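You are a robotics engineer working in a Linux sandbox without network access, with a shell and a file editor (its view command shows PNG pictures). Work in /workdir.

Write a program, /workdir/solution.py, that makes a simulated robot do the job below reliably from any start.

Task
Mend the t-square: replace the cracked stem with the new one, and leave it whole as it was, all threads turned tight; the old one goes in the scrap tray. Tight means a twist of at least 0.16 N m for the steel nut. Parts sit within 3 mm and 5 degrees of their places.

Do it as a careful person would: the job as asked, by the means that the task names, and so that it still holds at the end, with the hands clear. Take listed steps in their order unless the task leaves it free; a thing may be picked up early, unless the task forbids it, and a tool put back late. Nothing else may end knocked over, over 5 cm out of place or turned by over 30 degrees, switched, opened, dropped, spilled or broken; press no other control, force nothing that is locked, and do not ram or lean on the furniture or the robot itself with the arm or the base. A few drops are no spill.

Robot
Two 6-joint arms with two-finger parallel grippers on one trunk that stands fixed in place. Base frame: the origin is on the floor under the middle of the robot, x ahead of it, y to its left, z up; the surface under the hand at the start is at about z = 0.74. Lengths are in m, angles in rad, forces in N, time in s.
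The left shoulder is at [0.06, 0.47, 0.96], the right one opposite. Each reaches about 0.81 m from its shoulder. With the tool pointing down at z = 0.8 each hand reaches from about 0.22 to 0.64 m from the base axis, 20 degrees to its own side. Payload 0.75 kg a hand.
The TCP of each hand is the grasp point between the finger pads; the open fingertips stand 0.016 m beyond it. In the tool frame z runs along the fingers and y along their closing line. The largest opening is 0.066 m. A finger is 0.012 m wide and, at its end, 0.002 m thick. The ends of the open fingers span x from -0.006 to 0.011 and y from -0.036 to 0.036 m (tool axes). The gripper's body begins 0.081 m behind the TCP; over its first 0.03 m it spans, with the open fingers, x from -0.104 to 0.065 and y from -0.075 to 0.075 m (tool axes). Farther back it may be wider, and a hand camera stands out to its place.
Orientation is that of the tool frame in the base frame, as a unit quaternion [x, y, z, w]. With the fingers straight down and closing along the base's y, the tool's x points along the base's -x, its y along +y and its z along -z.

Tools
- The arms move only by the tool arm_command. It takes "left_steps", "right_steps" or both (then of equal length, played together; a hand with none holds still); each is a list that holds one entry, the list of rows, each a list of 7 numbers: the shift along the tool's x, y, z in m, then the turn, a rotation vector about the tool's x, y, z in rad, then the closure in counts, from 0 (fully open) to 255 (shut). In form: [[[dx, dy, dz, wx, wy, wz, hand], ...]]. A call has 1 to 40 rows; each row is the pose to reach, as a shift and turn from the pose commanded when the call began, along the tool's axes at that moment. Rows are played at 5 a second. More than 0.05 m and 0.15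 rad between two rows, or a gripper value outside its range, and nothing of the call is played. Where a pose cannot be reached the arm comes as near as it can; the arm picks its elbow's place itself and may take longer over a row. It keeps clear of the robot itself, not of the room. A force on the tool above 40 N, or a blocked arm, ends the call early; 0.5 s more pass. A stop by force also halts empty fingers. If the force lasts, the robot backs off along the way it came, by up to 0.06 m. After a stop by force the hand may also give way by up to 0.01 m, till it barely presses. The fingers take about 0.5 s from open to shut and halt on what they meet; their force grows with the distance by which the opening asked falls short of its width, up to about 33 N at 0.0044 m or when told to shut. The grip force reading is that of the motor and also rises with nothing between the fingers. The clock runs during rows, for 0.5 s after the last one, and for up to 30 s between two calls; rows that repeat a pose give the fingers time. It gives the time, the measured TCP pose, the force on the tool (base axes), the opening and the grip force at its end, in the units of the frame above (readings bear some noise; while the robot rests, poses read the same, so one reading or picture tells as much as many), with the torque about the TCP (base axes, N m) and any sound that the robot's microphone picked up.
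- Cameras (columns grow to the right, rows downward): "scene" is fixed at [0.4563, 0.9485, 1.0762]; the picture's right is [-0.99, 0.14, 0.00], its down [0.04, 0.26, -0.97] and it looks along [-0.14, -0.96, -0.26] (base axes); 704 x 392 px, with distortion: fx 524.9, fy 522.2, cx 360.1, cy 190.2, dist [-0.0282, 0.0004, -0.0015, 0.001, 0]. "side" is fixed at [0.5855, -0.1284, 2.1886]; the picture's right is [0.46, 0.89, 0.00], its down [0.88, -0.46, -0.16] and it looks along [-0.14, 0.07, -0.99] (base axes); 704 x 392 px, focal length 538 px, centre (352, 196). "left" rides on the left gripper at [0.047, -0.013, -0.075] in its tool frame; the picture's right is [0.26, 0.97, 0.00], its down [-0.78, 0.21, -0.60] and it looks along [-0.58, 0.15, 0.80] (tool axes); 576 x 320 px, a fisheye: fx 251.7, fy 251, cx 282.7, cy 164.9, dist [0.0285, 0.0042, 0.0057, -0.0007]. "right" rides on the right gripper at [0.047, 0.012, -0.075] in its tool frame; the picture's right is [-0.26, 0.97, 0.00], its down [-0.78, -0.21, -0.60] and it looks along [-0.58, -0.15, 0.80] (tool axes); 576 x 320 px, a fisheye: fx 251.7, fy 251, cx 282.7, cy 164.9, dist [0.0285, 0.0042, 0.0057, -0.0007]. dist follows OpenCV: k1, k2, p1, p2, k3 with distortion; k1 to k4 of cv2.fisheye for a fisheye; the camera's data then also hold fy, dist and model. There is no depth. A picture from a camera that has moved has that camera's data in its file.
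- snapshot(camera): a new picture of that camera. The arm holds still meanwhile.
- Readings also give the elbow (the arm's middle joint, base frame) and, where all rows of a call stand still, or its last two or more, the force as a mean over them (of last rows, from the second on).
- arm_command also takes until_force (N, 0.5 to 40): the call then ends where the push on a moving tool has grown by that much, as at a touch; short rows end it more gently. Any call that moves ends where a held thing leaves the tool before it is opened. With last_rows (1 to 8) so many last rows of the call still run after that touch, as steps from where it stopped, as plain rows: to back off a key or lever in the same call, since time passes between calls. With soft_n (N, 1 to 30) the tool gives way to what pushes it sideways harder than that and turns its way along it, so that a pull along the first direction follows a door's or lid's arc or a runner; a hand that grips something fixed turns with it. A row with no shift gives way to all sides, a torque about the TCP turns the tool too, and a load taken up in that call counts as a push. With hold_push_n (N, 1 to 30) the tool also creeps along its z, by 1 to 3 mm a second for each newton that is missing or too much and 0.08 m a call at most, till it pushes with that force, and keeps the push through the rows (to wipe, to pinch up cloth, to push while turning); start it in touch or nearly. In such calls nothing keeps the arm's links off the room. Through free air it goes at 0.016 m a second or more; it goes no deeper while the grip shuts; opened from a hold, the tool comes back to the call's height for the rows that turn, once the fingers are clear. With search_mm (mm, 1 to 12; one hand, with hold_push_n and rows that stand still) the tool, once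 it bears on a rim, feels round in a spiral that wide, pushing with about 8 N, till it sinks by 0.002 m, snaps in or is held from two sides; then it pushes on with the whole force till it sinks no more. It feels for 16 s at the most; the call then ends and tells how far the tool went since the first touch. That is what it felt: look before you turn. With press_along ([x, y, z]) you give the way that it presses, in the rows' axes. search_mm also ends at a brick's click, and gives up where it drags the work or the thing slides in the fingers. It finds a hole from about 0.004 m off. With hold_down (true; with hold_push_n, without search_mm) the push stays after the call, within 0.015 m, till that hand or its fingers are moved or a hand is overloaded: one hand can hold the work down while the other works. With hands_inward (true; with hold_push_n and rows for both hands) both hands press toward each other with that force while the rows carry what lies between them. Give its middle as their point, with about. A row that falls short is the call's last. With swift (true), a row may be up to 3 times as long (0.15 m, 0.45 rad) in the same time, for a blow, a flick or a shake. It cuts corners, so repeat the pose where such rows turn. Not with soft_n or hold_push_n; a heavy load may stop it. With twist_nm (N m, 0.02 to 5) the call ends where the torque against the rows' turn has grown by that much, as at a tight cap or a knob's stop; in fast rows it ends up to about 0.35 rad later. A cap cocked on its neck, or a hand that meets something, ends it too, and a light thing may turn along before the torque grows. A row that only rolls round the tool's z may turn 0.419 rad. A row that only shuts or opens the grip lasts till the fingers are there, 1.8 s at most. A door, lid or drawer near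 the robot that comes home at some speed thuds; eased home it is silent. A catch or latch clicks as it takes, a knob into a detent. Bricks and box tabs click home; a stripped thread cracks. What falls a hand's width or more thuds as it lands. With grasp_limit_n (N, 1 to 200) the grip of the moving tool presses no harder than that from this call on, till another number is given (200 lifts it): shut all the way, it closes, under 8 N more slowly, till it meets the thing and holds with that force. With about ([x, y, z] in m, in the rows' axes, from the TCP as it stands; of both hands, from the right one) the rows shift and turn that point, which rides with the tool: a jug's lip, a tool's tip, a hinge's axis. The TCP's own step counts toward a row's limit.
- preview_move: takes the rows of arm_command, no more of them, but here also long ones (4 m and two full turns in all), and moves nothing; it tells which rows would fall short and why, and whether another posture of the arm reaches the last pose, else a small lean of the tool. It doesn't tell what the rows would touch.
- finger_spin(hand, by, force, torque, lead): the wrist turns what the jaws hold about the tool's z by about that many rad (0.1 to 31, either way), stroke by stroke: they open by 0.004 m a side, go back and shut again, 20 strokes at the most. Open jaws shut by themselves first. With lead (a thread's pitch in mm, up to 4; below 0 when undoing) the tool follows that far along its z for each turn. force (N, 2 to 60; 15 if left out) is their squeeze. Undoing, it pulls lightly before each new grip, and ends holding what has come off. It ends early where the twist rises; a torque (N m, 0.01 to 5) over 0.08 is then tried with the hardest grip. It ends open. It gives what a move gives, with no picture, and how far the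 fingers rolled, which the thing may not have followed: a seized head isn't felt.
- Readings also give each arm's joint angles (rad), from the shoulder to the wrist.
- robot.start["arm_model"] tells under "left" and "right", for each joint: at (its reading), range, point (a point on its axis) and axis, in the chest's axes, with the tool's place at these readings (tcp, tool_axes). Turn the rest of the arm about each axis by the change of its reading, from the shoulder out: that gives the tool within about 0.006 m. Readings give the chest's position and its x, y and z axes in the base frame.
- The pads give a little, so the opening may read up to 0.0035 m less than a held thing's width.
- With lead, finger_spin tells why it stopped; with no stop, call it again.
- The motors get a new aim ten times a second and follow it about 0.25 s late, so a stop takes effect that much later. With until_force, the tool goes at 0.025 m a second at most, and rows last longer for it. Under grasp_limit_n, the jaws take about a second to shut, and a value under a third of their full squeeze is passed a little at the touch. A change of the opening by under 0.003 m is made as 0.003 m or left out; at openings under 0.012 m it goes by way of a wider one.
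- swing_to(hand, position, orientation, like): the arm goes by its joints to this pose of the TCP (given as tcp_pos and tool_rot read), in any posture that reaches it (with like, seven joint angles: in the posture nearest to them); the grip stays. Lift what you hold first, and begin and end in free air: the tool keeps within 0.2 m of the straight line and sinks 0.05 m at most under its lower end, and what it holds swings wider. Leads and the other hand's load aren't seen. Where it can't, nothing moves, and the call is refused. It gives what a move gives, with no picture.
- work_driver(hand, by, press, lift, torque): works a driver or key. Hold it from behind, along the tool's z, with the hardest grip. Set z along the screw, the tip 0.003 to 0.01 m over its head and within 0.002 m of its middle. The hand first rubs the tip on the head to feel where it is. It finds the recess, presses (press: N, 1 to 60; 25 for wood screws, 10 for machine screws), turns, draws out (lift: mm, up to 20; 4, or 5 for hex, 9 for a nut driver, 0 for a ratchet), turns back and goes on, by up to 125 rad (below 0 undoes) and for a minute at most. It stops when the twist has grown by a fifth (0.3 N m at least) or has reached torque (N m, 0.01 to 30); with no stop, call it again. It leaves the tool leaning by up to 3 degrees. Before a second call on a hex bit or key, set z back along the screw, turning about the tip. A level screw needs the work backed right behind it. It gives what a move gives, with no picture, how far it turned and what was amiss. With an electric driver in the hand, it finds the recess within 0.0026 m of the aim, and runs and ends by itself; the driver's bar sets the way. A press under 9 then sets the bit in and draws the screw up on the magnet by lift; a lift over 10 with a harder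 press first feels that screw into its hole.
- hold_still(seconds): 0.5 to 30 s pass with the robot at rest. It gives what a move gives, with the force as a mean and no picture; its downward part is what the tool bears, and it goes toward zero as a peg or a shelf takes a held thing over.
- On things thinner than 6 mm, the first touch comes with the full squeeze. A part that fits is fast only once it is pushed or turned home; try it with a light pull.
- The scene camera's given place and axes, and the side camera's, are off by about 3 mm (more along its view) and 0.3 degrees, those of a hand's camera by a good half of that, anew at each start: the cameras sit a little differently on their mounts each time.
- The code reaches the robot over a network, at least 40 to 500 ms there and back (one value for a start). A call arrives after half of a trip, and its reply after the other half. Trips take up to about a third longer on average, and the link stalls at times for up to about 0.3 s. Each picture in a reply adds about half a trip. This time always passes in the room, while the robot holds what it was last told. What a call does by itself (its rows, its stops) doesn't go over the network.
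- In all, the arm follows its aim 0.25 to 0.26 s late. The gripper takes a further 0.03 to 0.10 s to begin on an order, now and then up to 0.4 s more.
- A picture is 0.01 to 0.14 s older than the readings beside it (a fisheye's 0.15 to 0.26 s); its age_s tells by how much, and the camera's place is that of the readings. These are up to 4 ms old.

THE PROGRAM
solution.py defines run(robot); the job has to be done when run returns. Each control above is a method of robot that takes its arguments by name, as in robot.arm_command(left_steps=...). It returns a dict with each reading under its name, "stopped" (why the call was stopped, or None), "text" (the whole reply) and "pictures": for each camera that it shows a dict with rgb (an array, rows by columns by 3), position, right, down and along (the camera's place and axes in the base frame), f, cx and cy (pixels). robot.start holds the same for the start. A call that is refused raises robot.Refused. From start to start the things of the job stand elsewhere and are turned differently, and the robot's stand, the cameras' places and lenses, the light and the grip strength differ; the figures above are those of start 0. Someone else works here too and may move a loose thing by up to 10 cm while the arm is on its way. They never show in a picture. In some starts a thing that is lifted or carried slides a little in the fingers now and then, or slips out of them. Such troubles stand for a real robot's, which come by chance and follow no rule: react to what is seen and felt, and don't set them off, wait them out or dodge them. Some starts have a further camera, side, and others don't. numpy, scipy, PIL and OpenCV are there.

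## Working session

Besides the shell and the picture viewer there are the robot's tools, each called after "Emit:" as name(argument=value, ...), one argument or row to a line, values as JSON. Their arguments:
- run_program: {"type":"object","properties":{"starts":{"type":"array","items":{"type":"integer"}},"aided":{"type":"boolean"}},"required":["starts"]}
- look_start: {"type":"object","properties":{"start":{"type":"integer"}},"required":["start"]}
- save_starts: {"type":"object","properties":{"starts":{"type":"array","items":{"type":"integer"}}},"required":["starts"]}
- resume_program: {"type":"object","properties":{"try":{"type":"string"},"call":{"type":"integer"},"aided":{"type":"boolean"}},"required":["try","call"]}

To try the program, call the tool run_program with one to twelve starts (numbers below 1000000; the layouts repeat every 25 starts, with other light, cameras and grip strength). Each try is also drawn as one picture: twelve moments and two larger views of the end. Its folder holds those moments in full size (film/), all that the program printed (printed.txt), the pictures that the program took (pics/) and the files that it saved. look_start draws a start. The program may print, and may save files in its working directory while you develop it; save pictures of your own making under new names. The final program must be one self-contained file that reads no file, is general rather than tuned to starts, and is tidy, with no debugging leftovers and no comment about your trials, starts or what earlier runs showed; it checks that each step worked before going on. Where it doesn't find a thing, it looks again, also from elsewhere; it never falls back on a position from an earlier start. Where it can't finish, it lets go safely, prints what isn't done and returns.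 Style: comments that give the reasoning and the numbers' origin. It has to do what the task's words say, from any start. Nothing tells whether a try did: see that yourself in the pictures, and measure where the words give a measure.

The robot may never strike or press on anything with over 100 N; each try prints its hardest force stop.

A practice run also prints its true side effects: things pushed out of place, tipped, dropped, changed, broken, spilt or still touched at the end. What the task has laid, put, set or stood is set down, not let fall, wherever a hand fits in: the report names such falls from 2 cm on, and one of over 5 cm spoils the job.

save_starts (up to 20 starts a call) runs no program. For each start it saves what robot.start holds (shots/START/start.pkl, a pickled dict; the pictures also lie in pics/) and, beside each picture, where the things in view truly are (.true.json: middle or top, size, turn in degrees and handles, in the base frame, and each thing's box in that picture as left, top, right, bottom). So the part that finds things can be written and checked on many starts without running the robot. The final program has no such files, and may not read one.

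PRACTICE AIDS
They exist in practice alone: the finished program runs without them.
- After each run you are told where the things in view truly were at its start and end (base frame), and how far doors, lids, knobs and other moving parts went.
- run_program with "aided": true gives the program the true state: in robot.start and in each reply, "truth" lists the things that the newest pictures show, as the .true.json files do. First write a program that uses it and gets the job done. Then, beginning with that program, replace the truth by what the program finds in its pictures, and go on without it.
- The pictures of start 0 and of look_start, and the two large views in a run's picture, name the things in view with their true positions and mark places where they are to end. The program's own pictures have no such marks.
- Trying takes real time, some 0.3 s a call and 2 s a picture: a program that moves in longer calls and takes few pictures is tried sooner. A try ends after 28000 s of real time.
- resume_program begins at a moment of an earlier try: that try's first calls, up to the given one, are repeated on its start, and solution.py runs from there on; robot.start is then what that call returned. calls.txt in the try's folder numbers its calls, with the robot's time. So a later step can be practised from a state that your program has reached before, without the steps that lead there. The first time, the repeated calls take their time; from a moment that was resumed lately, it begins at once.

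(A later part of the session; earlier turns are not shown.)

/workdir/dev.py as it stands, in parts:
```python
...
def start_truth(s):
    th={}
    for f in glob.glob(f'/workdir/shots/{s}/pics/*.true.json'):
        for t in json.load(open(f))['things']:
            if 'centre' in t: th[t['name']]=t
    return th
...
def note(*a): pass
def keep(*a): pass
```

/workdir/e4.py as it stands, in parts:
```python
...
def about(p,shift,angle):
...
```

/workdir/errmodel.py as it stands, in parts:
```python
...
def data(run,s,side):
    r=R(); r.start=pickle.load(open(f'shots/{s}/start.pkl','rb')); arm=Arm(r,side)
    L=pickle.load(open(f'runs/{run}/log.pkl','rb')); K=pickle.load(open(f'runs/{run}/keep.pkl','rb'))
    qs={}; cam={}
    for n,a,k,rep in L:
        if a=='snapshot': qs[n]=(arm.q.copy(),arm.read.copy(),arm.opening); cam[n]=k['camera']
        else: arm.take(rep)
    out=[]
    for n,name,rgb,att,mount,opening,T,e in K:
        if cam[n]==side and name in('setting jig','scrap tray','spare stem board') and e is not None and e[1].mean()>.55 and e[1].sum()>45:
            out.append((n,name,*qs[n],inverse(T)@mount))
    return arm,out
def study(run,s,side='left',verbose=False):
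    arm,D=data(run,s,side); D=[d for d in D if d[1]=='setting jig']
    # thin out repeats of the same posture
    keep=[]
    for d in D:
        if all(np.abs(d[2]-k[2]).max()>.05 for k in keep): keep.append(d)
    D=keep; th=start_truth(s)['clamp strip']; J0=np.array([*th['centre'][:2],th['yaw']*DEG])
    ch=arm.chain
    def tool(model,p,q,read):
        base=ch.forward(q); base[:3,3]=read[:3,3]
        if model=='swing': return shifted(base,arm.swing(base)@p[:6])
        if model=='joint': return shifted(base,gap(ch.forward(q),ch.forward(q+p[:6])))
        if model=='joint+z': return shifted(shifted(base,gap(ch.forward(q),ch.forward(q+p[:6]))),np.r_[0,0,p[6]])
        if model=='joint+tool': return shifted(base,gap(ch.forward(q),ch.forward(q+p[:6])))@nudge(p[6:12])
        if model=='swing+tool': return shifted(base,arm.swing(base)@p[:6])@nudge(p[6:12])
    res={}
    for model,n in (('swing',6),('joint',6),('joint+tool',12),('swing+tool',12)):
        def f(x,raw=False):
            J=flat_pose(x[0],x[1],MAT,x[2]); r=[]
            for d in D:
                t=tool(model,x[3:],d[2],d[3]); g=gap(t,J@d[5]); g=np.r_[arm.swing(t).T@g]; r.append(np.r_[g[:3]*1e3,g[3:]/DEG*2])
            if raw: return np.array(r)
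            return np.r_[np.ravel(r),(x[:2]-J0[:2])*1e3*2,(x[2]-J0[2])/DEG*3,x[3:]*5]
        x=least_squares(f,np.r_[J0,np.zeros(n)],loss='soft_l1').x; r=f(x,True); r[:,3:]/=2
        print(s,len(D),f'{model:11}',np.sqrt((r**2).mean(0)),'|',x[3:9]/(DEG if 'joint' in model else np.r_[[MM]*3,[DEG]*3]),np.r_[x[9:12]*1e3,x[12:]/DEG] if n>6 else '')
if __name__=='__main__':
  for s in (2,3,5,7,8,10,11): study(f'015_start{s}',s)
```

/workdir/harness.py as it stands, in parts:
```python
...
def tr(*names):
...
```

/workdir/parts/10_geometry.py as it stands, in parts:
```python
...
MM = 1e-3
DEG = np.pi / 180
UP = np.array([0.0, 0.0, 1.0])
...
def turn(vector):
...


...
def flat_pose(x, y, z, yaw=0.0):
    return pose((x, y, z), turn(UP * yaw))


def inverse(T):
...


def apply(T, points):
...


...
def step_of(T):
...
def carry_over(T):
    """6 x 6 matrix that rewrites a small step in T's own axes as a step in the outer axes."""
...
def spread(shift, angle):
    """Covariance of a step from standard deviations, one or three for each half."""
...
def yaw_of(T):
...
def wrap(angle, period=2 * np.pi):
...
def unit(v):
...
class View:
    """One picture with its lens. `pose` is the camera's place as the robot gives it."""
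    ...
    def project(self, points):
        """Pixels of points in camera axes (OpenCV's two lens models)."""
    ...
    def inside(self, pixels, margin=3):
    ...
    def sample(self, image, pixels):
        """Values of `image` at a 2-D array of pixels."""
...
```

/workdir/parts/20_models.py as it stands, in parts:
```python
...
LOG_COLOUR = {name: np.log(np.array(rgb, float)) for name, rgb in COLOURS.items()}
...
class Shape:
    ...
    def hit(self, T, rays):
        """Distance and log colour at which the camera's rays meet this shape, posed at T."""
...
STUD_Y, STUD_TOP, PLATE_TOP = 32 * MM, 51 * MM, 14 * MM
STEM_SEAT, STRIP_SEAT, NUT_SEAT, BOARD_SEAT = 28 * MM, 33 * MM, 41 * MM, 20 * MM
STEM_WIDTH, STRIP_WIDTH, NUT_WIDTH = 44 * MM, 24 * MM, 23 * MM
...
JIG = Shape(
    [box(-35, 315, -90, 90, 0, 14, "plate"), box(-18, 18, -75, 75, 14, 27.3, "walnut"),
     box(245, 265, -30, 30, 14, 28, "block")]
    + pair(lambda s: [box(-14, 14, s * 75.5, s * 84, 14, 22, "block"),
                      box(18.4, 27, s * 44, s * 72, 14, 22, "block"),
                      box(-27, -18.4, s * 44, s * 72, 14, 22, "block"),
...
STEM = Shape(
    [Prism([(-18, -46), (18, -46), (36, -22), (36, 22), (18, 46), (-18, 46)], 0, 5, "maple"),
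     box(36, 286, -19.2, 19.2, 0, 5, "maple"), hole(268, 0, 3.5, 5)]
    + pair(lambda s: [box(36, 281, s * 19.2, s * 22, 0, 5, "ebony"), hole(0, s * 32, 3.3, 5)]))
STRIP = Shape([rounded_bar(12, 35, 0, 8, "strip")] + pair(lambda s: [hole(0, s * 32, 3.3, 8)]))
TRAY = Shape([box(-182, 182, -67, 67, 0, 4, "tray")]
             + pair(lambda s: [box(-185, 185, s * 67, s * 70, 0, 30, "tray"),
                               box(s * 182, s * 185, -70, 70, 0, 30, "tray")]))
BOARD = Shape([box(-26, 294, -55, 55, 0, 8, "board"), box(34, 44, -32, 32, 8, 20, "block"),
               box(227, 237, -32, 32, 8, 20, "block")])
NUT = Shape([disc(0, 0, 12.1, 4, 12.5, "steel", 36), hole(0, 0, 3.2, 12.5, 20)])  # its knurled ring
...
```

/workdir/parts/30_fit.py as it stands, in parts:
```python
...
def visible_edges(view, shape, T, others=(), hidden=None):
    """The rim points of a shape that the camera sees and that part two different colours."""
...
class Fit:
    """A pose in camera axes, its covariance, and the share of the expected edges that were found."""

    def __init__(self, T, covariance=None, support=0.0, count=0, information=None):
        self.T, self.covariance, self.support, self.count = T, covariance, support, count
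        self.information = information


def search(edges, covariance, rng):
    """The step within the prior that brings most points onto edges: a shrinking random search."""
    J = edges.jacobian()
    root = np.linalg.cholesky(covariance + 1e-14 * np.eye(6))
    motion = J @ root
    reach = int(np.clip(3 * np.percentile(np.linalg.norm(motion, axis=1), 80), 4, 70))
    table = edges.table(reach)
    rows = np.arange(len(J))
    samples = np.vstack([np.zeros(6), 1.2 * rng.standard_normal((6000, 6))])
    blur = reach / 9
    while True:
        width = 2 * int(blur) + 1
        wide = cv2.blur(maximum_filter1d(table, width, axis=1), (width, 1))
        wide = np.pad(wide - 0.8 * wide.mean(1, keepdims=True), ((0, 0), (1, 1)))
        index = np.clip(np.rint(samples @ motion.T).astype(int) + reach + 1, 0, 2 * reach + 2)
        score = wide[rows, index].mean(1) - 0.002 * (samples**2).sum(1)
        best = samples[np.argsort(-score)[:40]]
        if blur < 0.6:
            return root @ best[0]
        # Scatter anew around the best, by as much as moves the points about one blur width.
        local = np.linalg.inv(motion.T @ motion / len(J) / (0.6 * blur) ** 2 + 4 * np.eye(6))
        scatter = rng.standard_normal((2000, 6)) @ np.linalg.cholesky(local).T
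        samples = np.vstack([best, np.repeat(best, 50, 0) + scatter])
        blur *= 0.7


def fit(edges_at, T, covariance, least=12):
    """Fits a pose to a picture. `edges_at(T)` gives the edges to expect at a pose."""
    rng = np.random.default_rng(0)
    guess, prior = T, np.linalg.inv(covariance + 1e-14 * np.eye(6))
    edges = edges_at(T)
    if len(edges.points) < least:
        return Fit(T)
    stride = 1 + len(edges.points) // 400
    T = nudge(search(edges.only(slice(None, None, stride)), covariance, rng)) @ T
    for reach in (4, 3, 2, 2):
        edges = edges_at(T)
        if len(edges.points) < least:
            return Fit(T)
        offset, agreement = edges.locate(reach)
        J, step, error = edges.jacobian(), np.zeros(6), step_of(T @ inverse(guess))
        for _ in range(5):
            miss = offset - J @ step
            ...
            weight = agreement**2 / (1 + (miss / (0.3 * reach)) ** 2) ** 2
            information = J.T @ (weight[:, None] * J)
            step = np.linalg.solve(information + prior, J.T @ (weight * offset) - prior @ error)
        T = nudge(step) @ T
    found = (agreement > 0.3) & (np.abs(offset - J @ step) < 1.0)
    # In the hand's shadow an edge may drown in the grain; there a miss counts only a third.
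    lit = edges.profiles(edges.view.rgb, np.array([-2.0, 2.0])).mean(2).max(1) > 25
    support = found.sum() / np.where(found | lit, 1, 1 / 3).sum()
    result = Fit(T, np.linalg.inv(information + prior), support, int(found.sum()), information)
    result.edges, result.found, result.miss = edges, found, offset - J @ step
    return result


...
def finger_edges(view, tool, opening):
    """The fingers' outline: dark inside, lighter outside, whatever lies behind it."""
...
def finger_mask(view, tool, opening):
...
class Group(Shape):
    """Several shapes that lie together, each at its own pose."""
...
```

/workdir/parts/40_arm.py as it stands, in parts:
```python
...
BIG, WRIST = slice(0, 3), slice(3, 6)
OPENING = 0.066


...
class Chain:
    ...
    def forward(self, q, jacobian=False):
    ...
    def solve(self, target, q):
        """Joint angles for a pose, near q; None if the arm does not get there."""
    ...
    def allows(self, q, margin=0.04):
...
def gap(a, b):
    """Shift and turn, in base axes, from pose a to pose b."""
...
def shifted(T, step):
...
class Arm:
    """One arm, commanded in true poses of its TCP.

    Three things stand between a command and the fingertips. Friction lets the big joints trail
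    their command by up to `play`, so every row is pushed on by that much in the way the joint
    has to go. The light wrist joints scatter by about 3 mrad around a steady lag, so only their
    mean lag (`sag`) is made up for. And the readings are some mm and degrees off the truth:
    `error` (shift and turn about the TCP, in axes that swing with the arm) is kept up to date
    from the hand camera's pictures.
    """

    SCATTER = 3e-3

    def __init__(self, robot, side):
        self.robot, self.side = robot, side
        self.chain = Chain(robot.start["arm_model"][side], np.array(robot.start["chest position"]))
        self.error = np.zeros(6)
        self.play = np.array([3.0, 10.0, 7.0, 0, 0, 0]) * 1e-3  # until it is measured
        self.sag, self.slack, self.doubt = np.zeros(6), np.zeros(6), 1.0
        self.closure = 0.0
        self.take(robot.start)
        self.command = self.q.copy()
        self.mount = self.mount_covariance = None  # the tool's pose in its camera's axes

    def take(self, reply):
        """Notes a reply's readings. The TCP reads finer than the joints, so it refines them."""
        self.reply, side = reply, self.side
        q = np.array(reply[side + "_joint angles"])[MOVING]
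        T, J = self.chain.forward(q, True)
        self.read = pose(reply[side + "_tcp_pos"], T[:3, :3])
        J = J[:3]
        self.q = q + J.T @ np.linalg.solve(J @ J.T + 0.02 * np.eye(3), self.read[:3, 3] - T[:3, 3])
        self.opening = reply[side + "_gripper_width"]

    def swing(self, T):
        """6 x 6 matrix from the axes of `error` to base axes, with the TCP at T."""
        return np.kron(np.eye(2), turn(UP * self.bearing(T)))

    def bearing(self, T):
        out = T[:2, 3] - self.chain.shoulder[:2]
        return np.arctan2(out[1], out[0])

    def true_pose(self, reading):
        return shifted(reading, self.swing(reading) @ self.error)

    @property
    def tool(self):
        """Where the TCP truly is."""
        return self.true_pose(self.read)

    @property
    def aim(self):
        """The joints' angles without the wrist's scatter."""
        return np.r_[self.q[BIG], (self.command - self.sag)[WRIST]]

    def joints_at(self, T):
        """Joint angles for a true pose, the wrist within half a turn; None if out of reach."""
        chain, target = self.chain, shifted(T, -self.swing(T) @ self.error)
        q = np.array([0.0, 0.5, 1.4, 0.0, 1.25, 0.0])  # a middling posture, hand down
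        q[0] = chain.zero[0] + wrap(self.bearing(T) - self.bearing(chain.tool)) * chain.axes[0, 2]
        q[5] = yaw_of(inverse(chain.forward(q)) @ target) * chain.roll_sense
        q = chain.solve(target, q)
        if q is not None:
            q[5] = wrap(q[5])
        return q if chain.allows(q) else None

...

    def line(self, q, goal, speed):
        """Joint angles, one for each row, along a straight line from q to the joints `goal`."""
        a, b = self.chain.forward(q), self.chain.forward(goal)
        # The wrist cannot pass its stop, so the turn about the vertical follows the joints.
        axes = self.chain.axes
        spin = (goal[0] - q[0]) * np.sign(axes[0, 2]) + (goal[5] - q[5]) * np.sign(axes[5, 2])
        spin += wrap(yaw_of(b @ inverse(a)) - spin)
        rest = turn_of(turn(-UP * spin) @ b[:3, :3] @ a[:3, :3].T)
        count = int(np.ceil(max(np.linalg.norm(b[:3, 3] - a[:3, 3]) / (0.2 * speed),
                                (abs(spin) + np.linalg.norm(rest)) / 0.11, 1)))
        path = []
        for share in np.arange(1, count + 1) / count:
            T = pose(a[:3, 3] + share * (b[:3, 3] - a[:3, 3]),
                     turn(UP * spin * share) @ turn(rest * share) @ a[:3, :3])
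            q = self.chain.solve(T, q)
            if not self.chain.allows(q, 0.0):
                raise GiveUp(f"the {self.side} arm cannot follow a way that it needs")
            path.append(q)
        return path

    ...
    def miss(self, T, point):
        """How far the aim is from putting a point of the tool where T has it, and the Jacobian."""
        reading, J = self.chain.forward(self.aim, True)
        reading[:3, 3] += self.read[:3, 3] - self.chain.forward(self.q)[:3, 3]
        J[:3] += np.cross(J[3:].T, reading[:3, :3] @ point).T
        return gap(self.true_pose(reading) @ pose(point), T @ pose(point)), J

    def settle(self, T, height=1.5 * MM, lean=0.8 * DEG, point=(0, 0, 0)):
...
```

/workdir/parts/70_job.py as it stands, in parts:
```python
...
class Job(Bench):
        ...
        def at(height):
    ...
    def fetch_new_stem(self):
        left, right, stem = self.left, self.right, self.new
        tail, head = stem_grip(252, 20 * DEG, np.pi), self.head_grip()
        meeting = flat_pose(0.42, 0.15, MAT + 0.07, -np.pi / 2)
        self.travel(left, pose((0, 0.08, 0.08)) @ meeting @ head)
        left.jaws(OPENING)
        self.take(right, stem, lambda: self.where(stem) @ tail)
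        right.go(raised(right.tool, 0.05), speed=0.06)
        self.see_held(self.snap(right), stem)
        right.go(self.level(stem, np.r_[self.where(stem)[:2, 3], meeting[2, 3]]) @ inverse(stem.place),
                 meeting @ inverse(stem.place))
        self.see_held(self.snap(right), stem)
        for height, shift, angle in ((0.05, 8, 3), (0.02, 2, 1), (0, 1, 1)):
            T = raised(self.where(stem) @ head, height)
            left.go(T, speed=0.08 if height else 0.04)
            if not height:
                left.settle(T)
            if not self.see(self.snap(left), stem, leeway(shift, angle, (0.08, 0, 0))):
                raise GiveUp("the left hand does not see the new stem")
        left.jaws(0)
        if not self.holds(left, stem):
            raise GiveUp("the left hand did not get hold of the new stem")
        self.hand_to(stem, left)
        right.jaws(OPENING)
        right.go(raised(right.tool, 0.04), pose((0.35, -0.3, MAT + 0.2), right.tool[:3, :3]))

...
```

```bash
cd /workdir && cp -r parts parts_v1 && python3 - <<'E'
p='parts/40_arm.py'; s=open(p).read()
s=s.replace('''    mean lag (`sag`) is made up for. And the readings are some mm and degrees off the truth:
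    `error` (shift and turn about the TCP, in axes that swing with the arm) is kept up to date
    from the hand camera's pictures.
''','''    mean lag (`sag`) is made up for. And each joint reads off by an `offset` of up to some
    degrees, which is kept up to date from the hand camera's pictures.
''')
s=s.replace("        self.error = np.zeros(6)\n","        self.offset = np.zeros(6)\n")
old=s[s.index("        T, J = self.chain.forward(q, True)\n        self.read"):s.index("    @property\n    def aim(self)")]
new='''        T, J = self.chain.forward(q, True)
        self.read = pose(reply[side + "_tcp_pos"], T[:3, :3])
        J = J[:3]
        self.q = q + J.T @ np.linalg.solve(J @ J.T + 0.02 * np.eye(3), self.read[:3, 3] - T[:3, 3])
        self.rest = self.read[:3, 3] - self.chain.forward(self.q)[:3, 3]
        self.opening = reply[side + "_gripper_width"]

    def bearing(self, T):
        out = T[:2, 3] - self.chain.shoulder[:2]
        return np.arctan2(out[1], out[0])

    def true_pose(self, q):
        """Where the TCP truly is at these readings, and the Jacobian there."""
        T, J = self.chain.forward(q + self.offset, True)
        return shifted(T, self.rest), J

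    @property
    def tool(self):
        return self.true_pose(self.q)[0]

'''
s=s.replace(old,new)
old=s[s.index("        chain, target = self.chain, shifted(T, -self.swing"):s.index("    def line(self")]
new='''        chain, q = self.chain, MIDDLING.copy()
        q[0] = chain.zero[0] + wrap(self.bearing(T) - self.bearing(chain.tool)) * chain.axes[0, 2]
        q[5] = yaw_of(inverse(chain.forward(q)) @ T) * chain.roll_sense
        q = chain.solve(shifted(T, -self.rest), q)
        if q is not None:
            q -= self.offset
            q[5] = wrap(q[5])
        return q if chain.allows(q) else None

    def reaches(self, T, spare=0.0):
        """Whether the TCP gets to T, and by `spare` farther out."""
        out = turn(UP * self.bearing(T))[:, 0]
        return all(self.joints_at(shifted(T, out * way)) is not None for way in {spare, 0.0})

'''
s=s.replace(old,new)
s=s.replace('''        reading, J = self.chain.forward(self.aim, True)
        reading[:3, 3] += self.read[:3, 3] - self.chain.forward(self.q)[:3, 3]
        J[:3] += np.cross(J[3:].T, reading[:3, :3] @ point).T
        return gap(self.true_pose(reading) @ pose(point), T @ pose(point)), J
''','''        aimed, J = self.true_pose(self.aim)
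        J[:3] += np.cross(J[3:].T, aimed[:3, :3] @ point).T
        return gap(aimed @ pose(point), T @ pose(point)), J
''')
s=s.replace("OPENING = 0.066\n","MIDDLING = np.array([0.0, 0.5, 1.4, 0.0, 1.25, 0.0])  # a posture at half reach, hand down\nOPENING = 0.066\n")
open(p,'w').write(s)
E
cat > parts/35_find.py <<'E'


# ---------------------------------------------------------------- searching a picture for a shape

def hues(log):
    """Red against green, and green against blue."""
    return np.stack([log[..., 0] - log[..., 1], log[..., 1] - log[..., 2]], -1)


def kinds(hue, mat):
    """How much a hue looks like mat, grey, wood or the tray's red, going by the mat's own hue."""
    known = hues(np.array([LOG_COLOUR[name] for name in ("mat", "plate", "maple", "tray")]))
    known[3] = (known[2] + known[3]) / 2  # glare and shade leave the red much paler
    distance = (((hue - mat)[..., None, :] - (known - known[0])) ** 2).sum(-1)
    weight = np.exp(-(distance - distance.min(-1, keepdims=True)) / (2 * 0.11**2))
    return weight / weight.sum(-1, keepdims=True)


def colour_plan(shape, cell):
    """Places on and around a shape, seen from above, and each kind of colour's worth there."""
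    low, high = shape.points[:, :2].min(0) - 0.02, shape.points[:, :2].max(0) + 0.02
    grid = np.stack(np.meshgrid(*[np.arange(a, b, cell / 2) for a, b in zip(low, high)]), -1)
    places = grid.reshape(-1, 2)
    depth, colour, _ = shape.hit(pose(-100 * UP), unit(np.c_[places, np.full(len(places), -100)]))
    on = np.isfinite(depth)
    width = 2 * int(0.018 / (cell / 2)) + 1
    near = cv2.dilate(on.reshape(grid.shape[:2]).astype(np.uint8), np.ones((width, width), np.uint8))
    around = (near.ravel() > 0) & ~on
    kind = kinds(hues(colour), hues(LOG_COLOUR["mat"])).argmax(1)
    own = np.bincount(kind[on], minlength=4) > 0.2 * on.sum()
    # Each of the shape's main colours has an equal say, and so has the absence of them around it.
    worth = np.zeros((len(places), 4))
    worth[around] = np.where(own, -1, 1) / around.sum()
    for k in range(4):
        cells = on & (kind == k)
        worth[cells] = np.where(np.arange(4) == k, 1, -1) / max(cells.sum(), 0.2 * on.sum())
    return places, worth / np.abs(worth[:, 0]).sum()


def doubled(x, y):
    """A direction with its angle doubled, so that an edge looks the same from either side."""
    return np.stack([x * x - y * y, 2 * x * y], -1)


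def likely_poses(view, camera, shape, height, by_colour, count):
    """Level poses at which a shape's plan best matches the picture, laid flat at a height.

    Big things go by their colours, which a lean of the camera by some degrees leaves in place.
    Nuts and strip have none of their own, so they go by the direction of their edges.
    """
    eye = inverse(camera)[:3, 3]
    cell = 6 * MM if by_colour else 1.5 * MM
    line = np.arange(-1, 1, cell / (1.5 * (eye[2] - height))) * 1.5 * (eye[2] - height)
    grid = np.stack(np.broadcast_arrays(eye[0] + line, eye[1] + line[:, None], height), -1)
    pixels = view.project(apply(camera, grid))
    clear = view.inside(pixels) & (view.sample(view.blocked, pixels) == 0)
    if not clear.any():
        return []
    if by_colour:
        flat = view.sample(cv2.GaussianBlur(view.log, (0, 0), 1.2), pixels)
        hue, lit = hues(flat), flat.mean(-1) >= np.median(flat[clear].mean(-1))
        greenest = clear & lit & (hue[..., 0] <= np.percentile(hue[clear & lit, 0], 40))
        features = kinds(hue, np.median(hue[greenest], 0)) * np.clip(np.exp(flat.mean(-1)) / 40, 0, 1)[..., None]
        places, worth = colour_plan(shape, cell)
    else:
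        flat = view.sample(view.log, pixels)
        features = doubled(*np.gradient(flat, axis=(1, 0))).sum(2)
        features /= np.linalg.norm(features, axis=-1, keepdims=True) + 0.1**2
        top = shape.points[:, 2] > shape.points[:, 2].max() - MM
        places = shape.points[top, :2]
    features = cv2.GaussianBlur((features * clear[..., None]).astype(np.float32), (0, 0), 0.8)
    middle = (places.min(0) + places.max(0)) / 2
    half = int(np.linalg.norm(places - middle, axis=1).max() / cell) + 2
    features = np.pad(features, ((half, half), (half, half), (0, 0)))
    yaws = np.zeros(1) if shape is NUT else np.arange(-180, 180, 4) * DEG
    scores = []
    for yaw in yaws:
        R = turn(UP * yaw)[:2, :2]
        if not by_colour:
            along = shape.tangents[top, :2] @ R.T
            worth = doubled(along[:, 1], -along[:, 0]) / top.sum()
        column, row = (np.rint((places - middle) @ R.T / cell).astype(int) + half).T
        stencil = np.zeros((2 * half + 1, 2 * half + 1, worth.shape[1]), np.float32)
        np.add.at(stencil, (row, column), worth)
        scores.append(cv2.matchTemplate(features, stencil, cv2.TM_CCORR))
    scores, poses = np.array(scores), []
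    for _ in range(count):
        k, row, column = np.unravel_index(scores.argmax(), scores.shape)
        poses.append(flat_pose(*grid[row, column], yaws[k]) @ pose(np.r_[-middle, 0]))
        similar = np.abs(wrap(yaws - yaws[k])) < 20 * DEG
        scores[similar, max(row - 7, 0):row + 8, max(column - 7, 0):column + 8] = -np.inf
    return poses
E
cat > parts/50_world.py <<'E'


# ---------------------------------------------------------------- what is where

MAT = 0.74


class Thing:
    """Something that stands on the mat; its x, y and yaw are part of the map."""

    def __init__(self, name, shape, index):
        self.name, self.shape, self.span = name, shape, slice(index, index + 3)
        self.known = False


class Map:
    """A Kalman filter over both arms' joint offsets and the things' places.

    A picture shows only how a thing lies to the camera. But things lie level at known heights,
    which gives the hand's true lean and height, and the arm's travel between pictures sorts
    out the rest.
    """

    def __init__(self, arms):
        self.arms = arms
        self.spans = {arm: slice(6 * k, 6 * k + 6) for k, arm in enumerate(arms)}
        self.state = np.zeros(6 * len(arms))
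        self.covariance = np.zeros((len(self.state),) * 2)
        self.last = {arm: arm.read for arm in arms}
        for arm in arms:
            self.doubt(arm, 5 * MM, 3.5 * DEG, MIDDLING)  # "some millimetres and mostly 2 to 6 degrees"

    def add(self, name, shape):
        thing = Thing(name, shape, len(self.state))
        self.state = np.r_[self.state, 0, 0, 0]
        self.covariance = np.pad(self.covariance, (0, 3))
        return thing

    def pose(self, thing):
        x, y, yaw = self.state[thing.span]
        return flat_pose(x, y, MAT, yaw)

    def move(self, thing, T):
        self.state[thing.span] = T[0, 3], T[1, 3], yaw_of(T)

    def loosen(self, thing, shift, angle):
        self.covariance[thing.span, thing.span] += np.diag([shift, shift, angle]) ** 2

    def doubt(self, arm, shift, angle, q):
        """Lets the arm's offsets be off by as much more as moves its tool that far in posture q."""
        J = arm.true_pose(q)[1]
        back = np.linalg.solve(J.T @ J + 1e-3 * np.eye(6), J.T)
        self.covariance[self.spans[arm], self.spans[arm]] += back @ spread(shift, angle) @ back.T

    def drift(self, arm):
        """Sag and backlash change with posture: by about 2 % of the way, and with the wrist's turn."""
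        moved = gap(self.last[arm], arm.read)
        way, turned = np.linalg.norm(moved[:3]), np.linalg.norm(moved[3:])
        self.last[arm] = arm.read
        self.doubt(arm, min(0.25 * MM + 0.02 * way + 0.6 * MM * turned, 4 * MM),
                   min(0.1 * DEG + 3 * DEG * way + 0.2 * DEG * turned, 1.0 * DEG), arm.q)

    def expect(self, arm, thing):
        """The thing's pose in camera axes, how the state moves it, and its covariance."""
        (tool, J), T = arm.true_pose(arm.q), self.pose(thing)
        camera = arm.mount @ inverse(tool)
        H = np.zeros((6, len(self.state)))
        H[:, self.spans[arm]] = -carry_over(camera @ pose(tool[:3, 3])) @ J
        H[:, thing.span] = carry_over(camera @ pose(T[:3, 3]))[:, [0, 1, 5]]
        return camera @ T, H, H @ self.covariance @ H.T

    def sighted(self, arm, thing, T):
        """Sets a thing's place anew, known to 8 mm and 3 degrees along the camera's line of sight."""
        self.move(thing, T)
        self.covariance[thing.span, :] = self.covariance[:, thing.span] = 0
        self.loosen(thing, 0.3, 1.0)
        seen, H, _ = self.expect(arm, thing)
        own = inverse(seen @ pose(thing.shape.points.mean(0)))
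        x, y, z = own[:3, 3]
        H = np.array([[1, 0, -x / z, 0, 0, 0], [0, 1, -y / z, 0, 0, 0], [0, 0, 0, 0, 0, 1]]) @ carry_over(own) @ H
        shared = H @ self.covariance
        self.covariance -= shared.T @ np.linalg.solve(shared @ H.T + np.diag([8 * MM, 8 * MM, 3 * DEG]) ** 2, shared)

    def correct(self, arm, thing, found):
        expected, H, prior = self.expect(arm, thing)
        gain = self.covariance @ H.T @ np.linalg.inv(prior)
        self.state = self.state + gain @ step_of(found.T @ inverse(expected))
        self.covariance = self.covariance - gain @ (prior - found.covariance) @ gain.T
        self.covariance = (self.covariance + self.covariance.T) / 2
        for each in self.arms:
            each.offset = self.state[self.spans[each]].copy()
E
cat > parts/60_eyes.py <<'E'


# ---------------------------------------------------------------- the parts, and looking at them

class Part:
    """A part of the t-square. `place` is its pose on its holder: a Thing, an Arm or the mat (None)."""

    def __init__(self, name, shape, width, holder, place, home=None):
        self.name, self.shape, self.width = name, shape, width
        self.holder, self.place = holder, place
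        self.home = place if home is None else home  # its pose on the jig in the whole t-square
        self.sure = True  # its place is so well known that it helps to find its holder
        self.on_studs = home is None
        self.lost = False
        self.askew = False  # it was found after a fall, and may not lie level

    @property
    def known(self):
        return not self.lost and (not isinstance(self.holder, Thing) or self.holder.known)


def leeway(shift, angle, about=(0, 0, 0)):
    """Covariance of a pose in its own axes, from mm and degrees about one of its points."""
    A = carry_over(pose(about))
    return A @ spread(np.array(shift) * MM, np.array(angle) * DEG) @ A.T


class Bench:
    """What is known of the work, and the hand cameras that keep it up to date."""

    FOUND = 0.5  # share of the expected edges that must show; wrong places stay under about 0.4

    def __init__(self, robot):
        self.robot = robot
        self.left, self.right = Arm(robot, "left"), Arm(robot, "right")
        self.map = Map([self.left, self.right])
        self.jig = self.map.add("setting jig", JIG)
        self.tray = self.map.add("scrap tray", TRAY)
        self.board = self.map.add("spare stem board", BOARD)
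        self.things = [self.jig, self.tray, self.board]
        self.old = Part("cracked stem", STEM, STEM_WIDTH, self.jig, pose(UP * STEM_SEAT))
        self.new = Part("new stem", STEM, STEM_WIDTH, self.board, pose(UP * BOARD_SEAT), self.old.home)
        self.strip = Part("clamp strip", STRIP, STRIP_WIDTH, self.jig, pose(UP * STRIP_SEAT))
        self.nuts = [Part(name, NUT, NUT_WIDTH, self.jig, pose((0, y, NUT_SEAT)))
                     for name, y in (("first nut", -STUD_Y), ("second nut", STUD_Y))]
        self.parts = [self.old, self.new, self.strip] + self.nuts

    def where(self, item):
        if item is None:
            return pose()
        if isinstance(item, Arm):
            return item.tool
        if isinstance(item, Part):
            return self.where(item.holder) @ item.place
        return self.map.pose(item)

    def hand_to(self, part, holder):
        """The part stays where it is, but moves with another holder from now on."""
        part.place = inverse(self.where(holder)) @ self.where(part)
        part.holder, part.sure, part.on_studs = holder, False, False

    def held_by(self, arm):
        return [part for part in self.parts if part.holder is arm]

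    def height_at(self, points, without=()):
        """How high over the mat things stand at these places, and whether tray or board is there."""
        eye = np.r_[points[:, :2].mean(0), MAT + 100]
        rays = unit(np.c_[points[:, :2], np.full(len(points), MAT)] - eye)
        height, taken = np.zeros(len(points)), np.zeros(len(points), bool)
        for item in self.things + self.parts:
            if item.known and item not in [*without, *self.held_by(self.left), *self.held_by(self.right)]:
                depth = item.shape.hit(pose(-eye) @ self.where(item), rays)[0]
                height = np.maximum(height, 100 + depth * rays[:, 2])
                taken |= np.isfinite(depth) & (item in (self.tray, self.board))
        return height, taken

    # ---- pictures

    def snap(self, arm):
        view = View(self.robot.snapshot(camera=arm.side)["pictures"][arm.side])
        self.map.drift(arm)
        if arm.mount is None:
            # The camera sits some mm off its given place; the fingers' outline shows how.
            arm.mount = inverse(view.pose) @ arm.read
            found = fit(lambda T: finger_edges(view, T, arm.opening), arm.mount, spread(2 * MM, 0.12 * DEG))
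            note("mount", found.support, inverse(found.T)[:3, 3] * 1e3)  # DEV
            if found.support > self.FOUND:
                arm.mount = found.T
        view.arm, view.hidden = arm, finger_mask(view, arm.mount, arm.opening)
        return view

    @staticmethod
    def camera(view):
        """From base axes to those of a picture's camera."""
        return view.arm.mount @ inverse(view.arm.tool)

    def match(self, view, shape, T, covariance, without):
        """Fits a shape (pose and covariance in camera axes) among all else that lies about."""
        others = [(item.shape, self.camera(view) @ self.where(item))
                  for item in self.things + self.parts if item not in without and item.known]
        return fit(lambda T: visible_edges(view, shape, T, others, view.hidden), T, covariance)

    def loaded(self, thing):
        """A thing's shape together with the parts on it, and those parts."""
        riders = [part for part in self.parts if part.holder is thing and part.sure]
        return Group([(thing.shape, pose())] + [(part.shape, part.place) for part in riders]), riders

    def measure(self, view, thing):
        shape, riders = self.loaded(thing)
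        T, _, covariance = self.map.expect(view.arm, thing)
        return self.match(view, shape, T, covariance, [thing] + riders)

    def look(self, view, thing):
        """Corrects the map by a picture of a thing. False if it is not there, None if out of view."""
        found = self.measure(view, thing)
        b = inverse(self.where(thing)) @ view.arm.tool  # DEV
        if found.support > self.FOUND and found.count >= 25:
            self.map.correct(view.arm, thing, found)
        a = inverse(self.where(thing)) @ view.arm.tool  # DEV
        note("look", thing.name, "%.2f %d/%d" % (found.support, found.count, found.expected), gap(b, a)[:3] * 1e3, gap(b, a)[3:] / DEG, "off", view.arm.offset / DEG); keep(view, thing.name, found)  # DEV
        if found.support > self.FOUND and found.count >= 25:
            return True
        return False if found.expected >= 50 else None

    def see(self, view, part, covariance, widen=(1, 3)):
        """Corrects a part's place by a picture; `covariance` is its leeway in its own axes."""
        T = self.camera(view) @ self.where(part)
        A, found = carry_over(T), Fit(T)
        for scale in widen:
            wider = self.match(view, part.shape, T, scale**2 * A @ covariance @ A.T, [part])
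            # A wider search has more chances to fit by luck, so it has to be clearly better.
            if wider.support > found.support + 0.1:
                found = wider
            if found.support > 0.7:
                break
        d = step_of(inverse(T) @ found.T); note("see", part.name, "%.2f %d" % (found.support, found.count), d[:3] * 1e3, d[3:] / DEG, scale); keep(view, part.name, found)  # DEV
        if found.support > self.FOUND:
            part.place = part.place @ inverse(T) @ found.T
        return found.support > self.FOUND

    def candidates(self, view, shape, height, by_colour, count):
        """Likely poses of a shape anywhere in the picture, but for what the hand hides."""
        pixels = np.stack(np.meshgrid(np.arange(view.width), np.arange(view.height)), -1).reshape(-1, 2)
        view.blocked = view.hidden.copy()
        for part in self.held_by(view.arm):
            depth = part.shape.hit(view.arm.mount @ part.place, view.rays(pixels))[0]
            view.blocked += np.isfinite(depth).reshape(view.hidden.shape)
        return likely_poses(view, self.camera(view), shape, MAT + height, by_colour, count)

    def spot_thing(self, view, thing):
        """Searches a whole picture for a thing and puts it on the map."""
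        best, before = (0, None, None, None), (self.map.state.copy(), self.map.covariance.copy())
        for T in self.candidates(view, self.loaded(thing)[0], 0.018, True, 4):
            self.map.sighted(view.arm, thing, T)
            found = self.measure(view, thing)
            note("spot", thing.name, T[:2, 3], "%.0f" % (yaw_of(T) / DEG), "%.2f %d" % (found.support, found.count))  # DEV
            if found.support > self.FOUND and found.count >= 60 and found.count * found.support > best[0]:
                best = found.count * found.support, found, self.map.state, self.map.covariance
            self.map.state, self.map.covariance = before[0].copy(), before[1].copy()
        if best[0]:
            _, found, self.map.state, self.map.covariance = best
            self.map.correct(view.arm, thing, found)
            thing.known = True
            keep(view, thing.name, found)  # DEV
        return thing.known
E
python3 - <<'E'
p='/workdir/parts/30_fit.py'; s=open(p).read()
old=s[s.index("    def __init__(self, T, covariance=None, support=0.0"):s.index("def search(")]
s=s.replace(old,'''    def __init__(self, T, expected=0, covariance=None, support=0.0, count=0):
        self.T, self.expected, self.covariance = T, expected, covariance
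        self.support, self.count = support, count


''')
s=s.replace('''    if len(edges.points) < least:
        return Fit(T)
    stride = 1 + len(edges.points) // 400
''','''    expected = len(edges.points)
    if expected < least:
        return Fit(T, expected)
    stride = 1 + expected // 400
''').replace('''        if len(edges.points) < least:
            return Fit(T)''','''        if len(edges.points) < least:
            return Fit(T, expected)''')
s=s.replace('''    result = Fit(T, np.linalg.inv(information + prior), support, int(found.sum()), information)
    result.edges, result.found, result.miss = edges, found, offset - J @ step
    return result''','''    result = Fit(T, expected, np.linalg.inv(information + prior), support, int(found.sum()))
    result.edges, result.found, result.miss = edges, found, offset - J @ step  # DEV
    return result''')
open(p,'w').write(s)
E
cat > t_spot.py <<'E'
from dev import *
import dev
class R:
    def __init__(s,n): s.start=pickle.load(open(f'shots/{n}/start.pkl','rb'))
    def snapshot(s,camera): return s.start
LOG=[]
dev.note=lambda *a: LOG.append(a)
def truth(s):
    th=start_truth(s%25); th.update(start_truth(s)); 
    if 'scrap tray' not in th:
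        for k in (s+25,s%25+25,s%25):
            th={**start_truth(k),**th}
    out={}
    for name,key,off in (('setting jig','clamp strip',0),('scrap tray','scrap tray',0),('spare stem board','new stem',-.134)):
        if key in th: c=th[key]; out[name]=flat_pose(*c['centre'][:2],MAT,c['yaw']*DEG)@pose((off,0,0))
    return out
if __name__=='__main__':
  for s in range(int(sys.argv[1]),int(sys.argv[2])):
    b=Bench(R(s)); tr=truth(s); line=f'{s:2d}'; t0=time.time()
    for arm,things in ((b.left,(b.jig,b.tray)),(b.right,(b.board,))):
        v=b.snap(arm)
        for th in things:
            LOG.clear(); ok=b.spot_thing(v,th); sup=' '.join(a[-1].replace(' ','/') for a in LOG)
            if ok and th.name in tr:
                g=gap(tr[th.name]@pose(th.shape.points.mean(0)),b.where(th)@pose(th.shape.points.mean(0))); 
                line+=f' | {th.name[:5]} {g[0]*1e3:4.0f} {g[1]*1e3:4.0f} {wrap(g[5],np.pi if th is b.tray else 2*np.pi)/DEG:5.1f} [{sup}]'
            else: line+=f' | {th.name[:5]} {ok} [{sup}]'
    print(line,'%.0fs'%(time.time()-t0),flush=True)
E
export OMP_NUM_THREADS=1 OPENBLAS_NUM_THREADS=1; (python3 t_spot.py 0 20 > o1.txt 2>&1 & python3 t_spot.py 20 40 > o2.txt 2>&1; wait); cat o1.txt o2.txt
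```

```text
 0 | setti    3    3  -0.9 [0.87/626 0.56/320 0.54/296 0.44/299] | scrap   13    1  -1.5 [0.82/97 0.80/94 0.79/93 0.81/95] | spare  -14  -15  -2.5 [0.82/286 0.48/180 0.89/139 0.71/121] 5s
 1 | setti   -2   -3  -0.9 [0.56/86 0.89/289 0.00/0 0.00/0] | scrap    5   -3  -0.9 [0.87/85 0.88/87 0.39/56 0.38/59] | spare   -8    5   1.3 [0.65/147 0.34/66 0.77/115 0.27/50] 4s
 2 | setti   -2   -5  -2.6 [0.54/54 0.81/322 0.00/0 0.14/22] | scrap   16   -1  -2.9 [0.95/129 0.95/128 0.40/55 0.39/54] | spare   -3    1  -1.3 [0.79/263 0.51/171 0.41/150 0.29/103] 4s
 3 | setti    0   -1   0.2 [0.88/696 0.49/315 0.65/91 0.63/53] | scrap    2    2   0.5 [0.87/121 0.87/120 0.38/52 0.38/53] | spare    6   -9  -1.2 [0.80/241 0.35/150 0.22/98 0.56/129] 4s
 4 | setti    4   -0   1.4 [0.83/457 0.25/99 0.11/17 0.00/0] | scrap   -2    2   1.3 [0.94/125 0.92/124 0.38/50 0.38/49] | spare   -6   -3  -4.5 [0.84/340 0.54/225 0.73/225 0.69/222] 4s
 5 | setti    4    8   2.6 [0.79/405 0.31/100 0.16/82 0.00/0] | scrap   -6   11   4.5 [0.88/92 0.89/92 0.31/41 0.31/41] | spare   -6   -9  -4.6 [0.80/197 0.40/125 0.63/151 0.60/141] 4s
 6 | setti False [0.46/208 0.30/91 0.00/0 0.10/29] | scrap    7    6   0.9 [0.86/120 0.83/117 0.57/78 0.57/77] | spare  -21  -13  -3.1 [0.80/305 0.56/223 0.52/205 0.38/152] 4s
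 7 | setti    5    3   1.1 [0.81/443 0.55/176 0.57/103 0.53/70] | scrap    9    1  -0.1 [0.82/98 0.82/97 0.31/36 0.32/37] | spare  -10   -6  -2.3 [0.83/372 0.58/265 0.43/202 0.51/239] 4s
 8 | setti    7   14   3.2 [0.37/68 0.78/365 0.09/19 0.00/0] | scrap   -5   12   3.9 [0.82/96 0.83/97 0.22/30 0.23/31] | spare    2   -1  -0.7 [0.80/284 0.49/179 0.35/110 0.40/56] 4s
 9 | setti False [0.00/0 0.07/8 0.00/0 0.00/0] | scrap False [0.98/40 0.98/41 0.98/41 1.00/42] | spare    5   -4   0.5 [0.80/278 0.45/170 0.41/155 0.55/196] 3s
10 | setti    6   10   1.1 [0.80/548 0.45/266 0.06/10 0.08/13] | scrap    8   11  -1.1 [0.76/84 0.76/86 0.25/33 0.09/11] | spare   -1   -0  -0.9 [0.78/284 0.47/183 0.18/19 0.22/64] 4s
11 | setti   -1   -0  -0.4 [0.73/282 0.10/18 0.00/0 0.00/0] | scrap   -1    5   0.5 [0.91/129 0.91/128 0.36/51 0.35/49] | spare    4   10   1.6 [0.78/346 0.48/212 0.29/104 0.45/159] 4s
12 | setti   -7  -14  -4.2 [0.72/305 0.20/37 0.00/0 0.00/0] | scrap   10   -9  -4.4 [0.90/110 0.90/110 0.35/49 0.32/46] | spare  -30  -21  -7.9 [0.49/96 0.31/50 0.82/172 0.00/0] 4s
13 | setti   -1   -1  -0.6 [0.78/400 0.37/133 0.00/0 0.00/0] | scrap    1    2  -0.0 [0.82/101 0.82/101 0.25/35 0.25/34] | spare   -0    0  -0.4 [0.83/263 0.48/146 0.23/31 0.45/156] 4s
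14 | setti   -0   -4  -0.1 [0.47/110 0.78/376 0.26/67 0.02/4] | scrap   -5    4   0.7 [0.82/103 0.82/103 0.85/105 0.83/105] | spare    6   -1   1.1 [0.86/309 0.58/224 0.60/218 0.48/228] 4s
15 | setti    1    4  -1.1 [0.84/587 0.46/299 0.00/0 0.03/3] | scrap    8    5  -1.3 [0.83/105 0.83/106 0.26/33 0.27/34] | spare   -2    4   1.0 [0.80/196 0.56/125 0.24/44 0.23/53] 4s
16 | setti   -5   -1  -3.4 [0.88/523 0.60/275 0.00/0 0.60/192] | scrap   11   -6  -3.4 [0.91/166 0.92/167 0.38/55 0.37/56] | spare    8   12   3.1 [0.45/100 0.48/119 0.24/57 0.74/144] 4s
17 | setti   22    5   5.8 [0.73/247 0.91/529 0.73/214 0.59/228] | scrap    2    1   6.7 [0.94/77 0.93/77 0.44/43 0.42/42] | spare    3    8   1.6 [0.85/374 0.58/273 0.45/207 0.53/239] 4s
18 | setti  -11  -20  -6.4 [0.72/278 0.31/76 0.00/0 0.00/0] | scrap   18  -22  -6.4 [0.88/121 0.86/119 0.37/46 0.38/47] | spare   -8   -2  -2.4 [0.67/165 0.26/93 0.50/58 0.21/54] 4s
19 | setti    2    0   0.6 [0.89/551 0.51/239 0.42/245 0.01/4] | scrap   -3    3   0.4 [0.61/60 0.62/59 0.21/29 0.19/26] | spare  -11   11   1.4 [0.57/197 0.36/114 0.44/104 0.57/133] 4s
20 | setti    2   -2   0.2 [0.76/291 0.20/38 0.00/0 0.00/0] | scrap   -1    1   0.9 [0.90/111 0.90/112 0.29/42 0.27/38] | spare   -2   -9  -1.3 [0.87/365 0.58/256 0.21/26 0.26/115] 4s
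21 | setti    6   10   2.1 [0.87/563 0.50/210 0.42/252 0.04/6] | scrap    3   10   0.5 [0.72/94 0.73/94 0.24/31 0.23/30] | spare   -4   -1  -1.7 [0.71/304 0.43/227 0.39/180 0.44/222] 4s
22 | setti    2    1  -2.1 [0.90/538 0.42/229 0.18/28 0.00/0] | scrap   14   -6  -3.4 [0.85/113 0.86/113 0.34/45 0.36/49] | spare    8  -11  -0.2 [0.87/327 0.57/225 0.70/217 0.41/172] 4s
23 | setti   -2   -0   0.2 [0.80/500 0.34/135 0.00/0 0.20/20] | scrap   -2    3   0.4 [0.91/127 0.91/127 0.40/55 0.95/132] | spare   -2   -8  -2.6 [0.83/292 0.45/188 0.58/200 0.57/245] 4s
24 | setti    5    7   2.4 [0.80/507 0.39/221 0.00/0 0.00/0] | scrap   -4   11   3.1 [0.85/111 0.72/94 0.22/28 0.25/32] | spare  -12    1  -5.2 [0.80/279 0.53/186 0.72/204 0.77/201] 4s
25 | setti    1    2  -0.9 [0.93/575 0.57/268 0.65/218 0.00/0] | scrap   13   -2  -2.9 [0.90/111 0.90/112 0.29/38 0.30/39] | spare  -28  -13   0.4 [0.40/168 0.58/215 0.18/27 0.00/0] 5s
26 | setti   -1   -8  -1.0 [0.88/609 0.49/265 0.00/0 0.16/21] | scrap    7   -7  -1.0 [0.83/114 0.83/115 0.33/46 0.35/48] | spare   -2   -5  -0.8 [0.86/248 0.43/174 0.57/174 0.60/187] 4s
27 | setti False [0.41/47 0.06/31 0.13/21 0.06/13] | scrap False [0.46/59 0.47/61 0.44/55 0.44/55] | spare   -4    4  -1.3 [0.74/186 0.43/114 0.24/33 0.34/49] 4s
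28 | setti    1   -0   0.1 [0.92/662 0.55/330 0.02/5 0.00/0] | scrap    3    1  -0.1 [0.78/105 0.84/112 0.22/30 0.26/35] | spare   -6   -7  -0.3 [0.66/166 0.34/88 0.48/111 0.26/70] 4s
29 | setti    6    2   1.5 [0.79/362 0.00/0 0.34/90 0.00/0] | scrap    2    3   1.3 [0.83/119 0.84/119 0.43/62 0.43/61] | spare  -17   -6  -4.2 [0.77/242 0.53/155 0.50/160 0.45/145] 4s
30 | setti    9    8   3.7 [0.83/571 0.41/200 0.17/87 0.38/253] | scrap   -2   11   4.4 [0.92/116 0.93/117 0.38/58 0.38/57] | spare   -5  -11  -4.3 [0.89/251 0.52/174 0.61/186 0.67/196] 5s
31 | setti    1    4  -0.6 [0.71/308 0.50/176 0.49/146 0.37/216] | scrap    9    2  -0.8 [0.95/102 0.95/103 0.41/61 0.40/60] | spare  -10  -10  -3.9 [0.84/274 0.49/162 0.42/138 0.43/148] 4s
32 | setti False [0.00/0 0.00/0 0.07/16 0.00/0] | scrap False [0.02/2 0.01/1 0.00/0 0.00/0] | spare  -10   -4  -1.9 [0.82/362 0.53/239 0.67/254 0.58/229] 3s
33 | setti    5   14   3.3 [0.26/46 0.77/358 0.34/76 0.03/7] | scrap   -6   11   3.1 [0.70/78 0.68/74 0.12/16 0.10/17] | spare    1   -1  -0.6 [0.72/246 0.38/153 0.43/69 0.00/0] 4s
34 | setti   -7   -6  -2.5 [0.82/574 0.48/279 0.00/0 0.41/255] | scrap    4   -6  -3.1 [0.80/72 0.79/72 0.25/31 0.25/32] | spare    6   -7   0.5 [0.75/185 0.42/110 0.32/89 0.32/13] 4s
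35 | setti    8   12   1.0 [0.72/426 0.36/160 0.01/2 0.44/53] | scrap   15    3  -2.1 [0.96/116 0.95/115 0.66/81 0.67/81] | spare   -1   -1  -0.9 [0.79/223 0.51/150 0.19/32 0.22/55] 4s
36 | setti    0   -1  -0.2 [0.79/325 0.24/77 0.00/0 0.03/4] | scrap   -0    3   0.7 [0.84/104 0.84/104 0.27/38 0.20/28] | spare    3    8   1.8 [0.79/277 0.47/177 0.16/19 0.32/94] 4s
37 | setti   -5  -14  -4.3 [0.77/324 0.19/43 0.09/11 0.00/0] | scrap   11   -7  -4.1 [0.90/121 0.90/122 0.34/46 0.33/44] | spare  -36   -9  -6.7 [0.86/229 0.64/165 0.73/188 0.74/194] 4s
38 | setti   -2    0  -0.5 [0.71/291 0.18/50 0.00/0 0.00/0] | scrap   -1    8  -0.3 [0.94/132 0.94/132 0.39/55 0.40/57] | spare   -2   -0  -0.2 [0.76/233 0.54/158 0.15/29 0.49/109] 4s
39 | setti False [0.00/0 0.01/1 0.00/0 0.00/0] | scrap False [0.35/29 0.33/28 0.07/6 0.05/5] | spare    3   -2   1.3 [0.85/304 0.59/233 0.67/234 0.47/190] 3s
```

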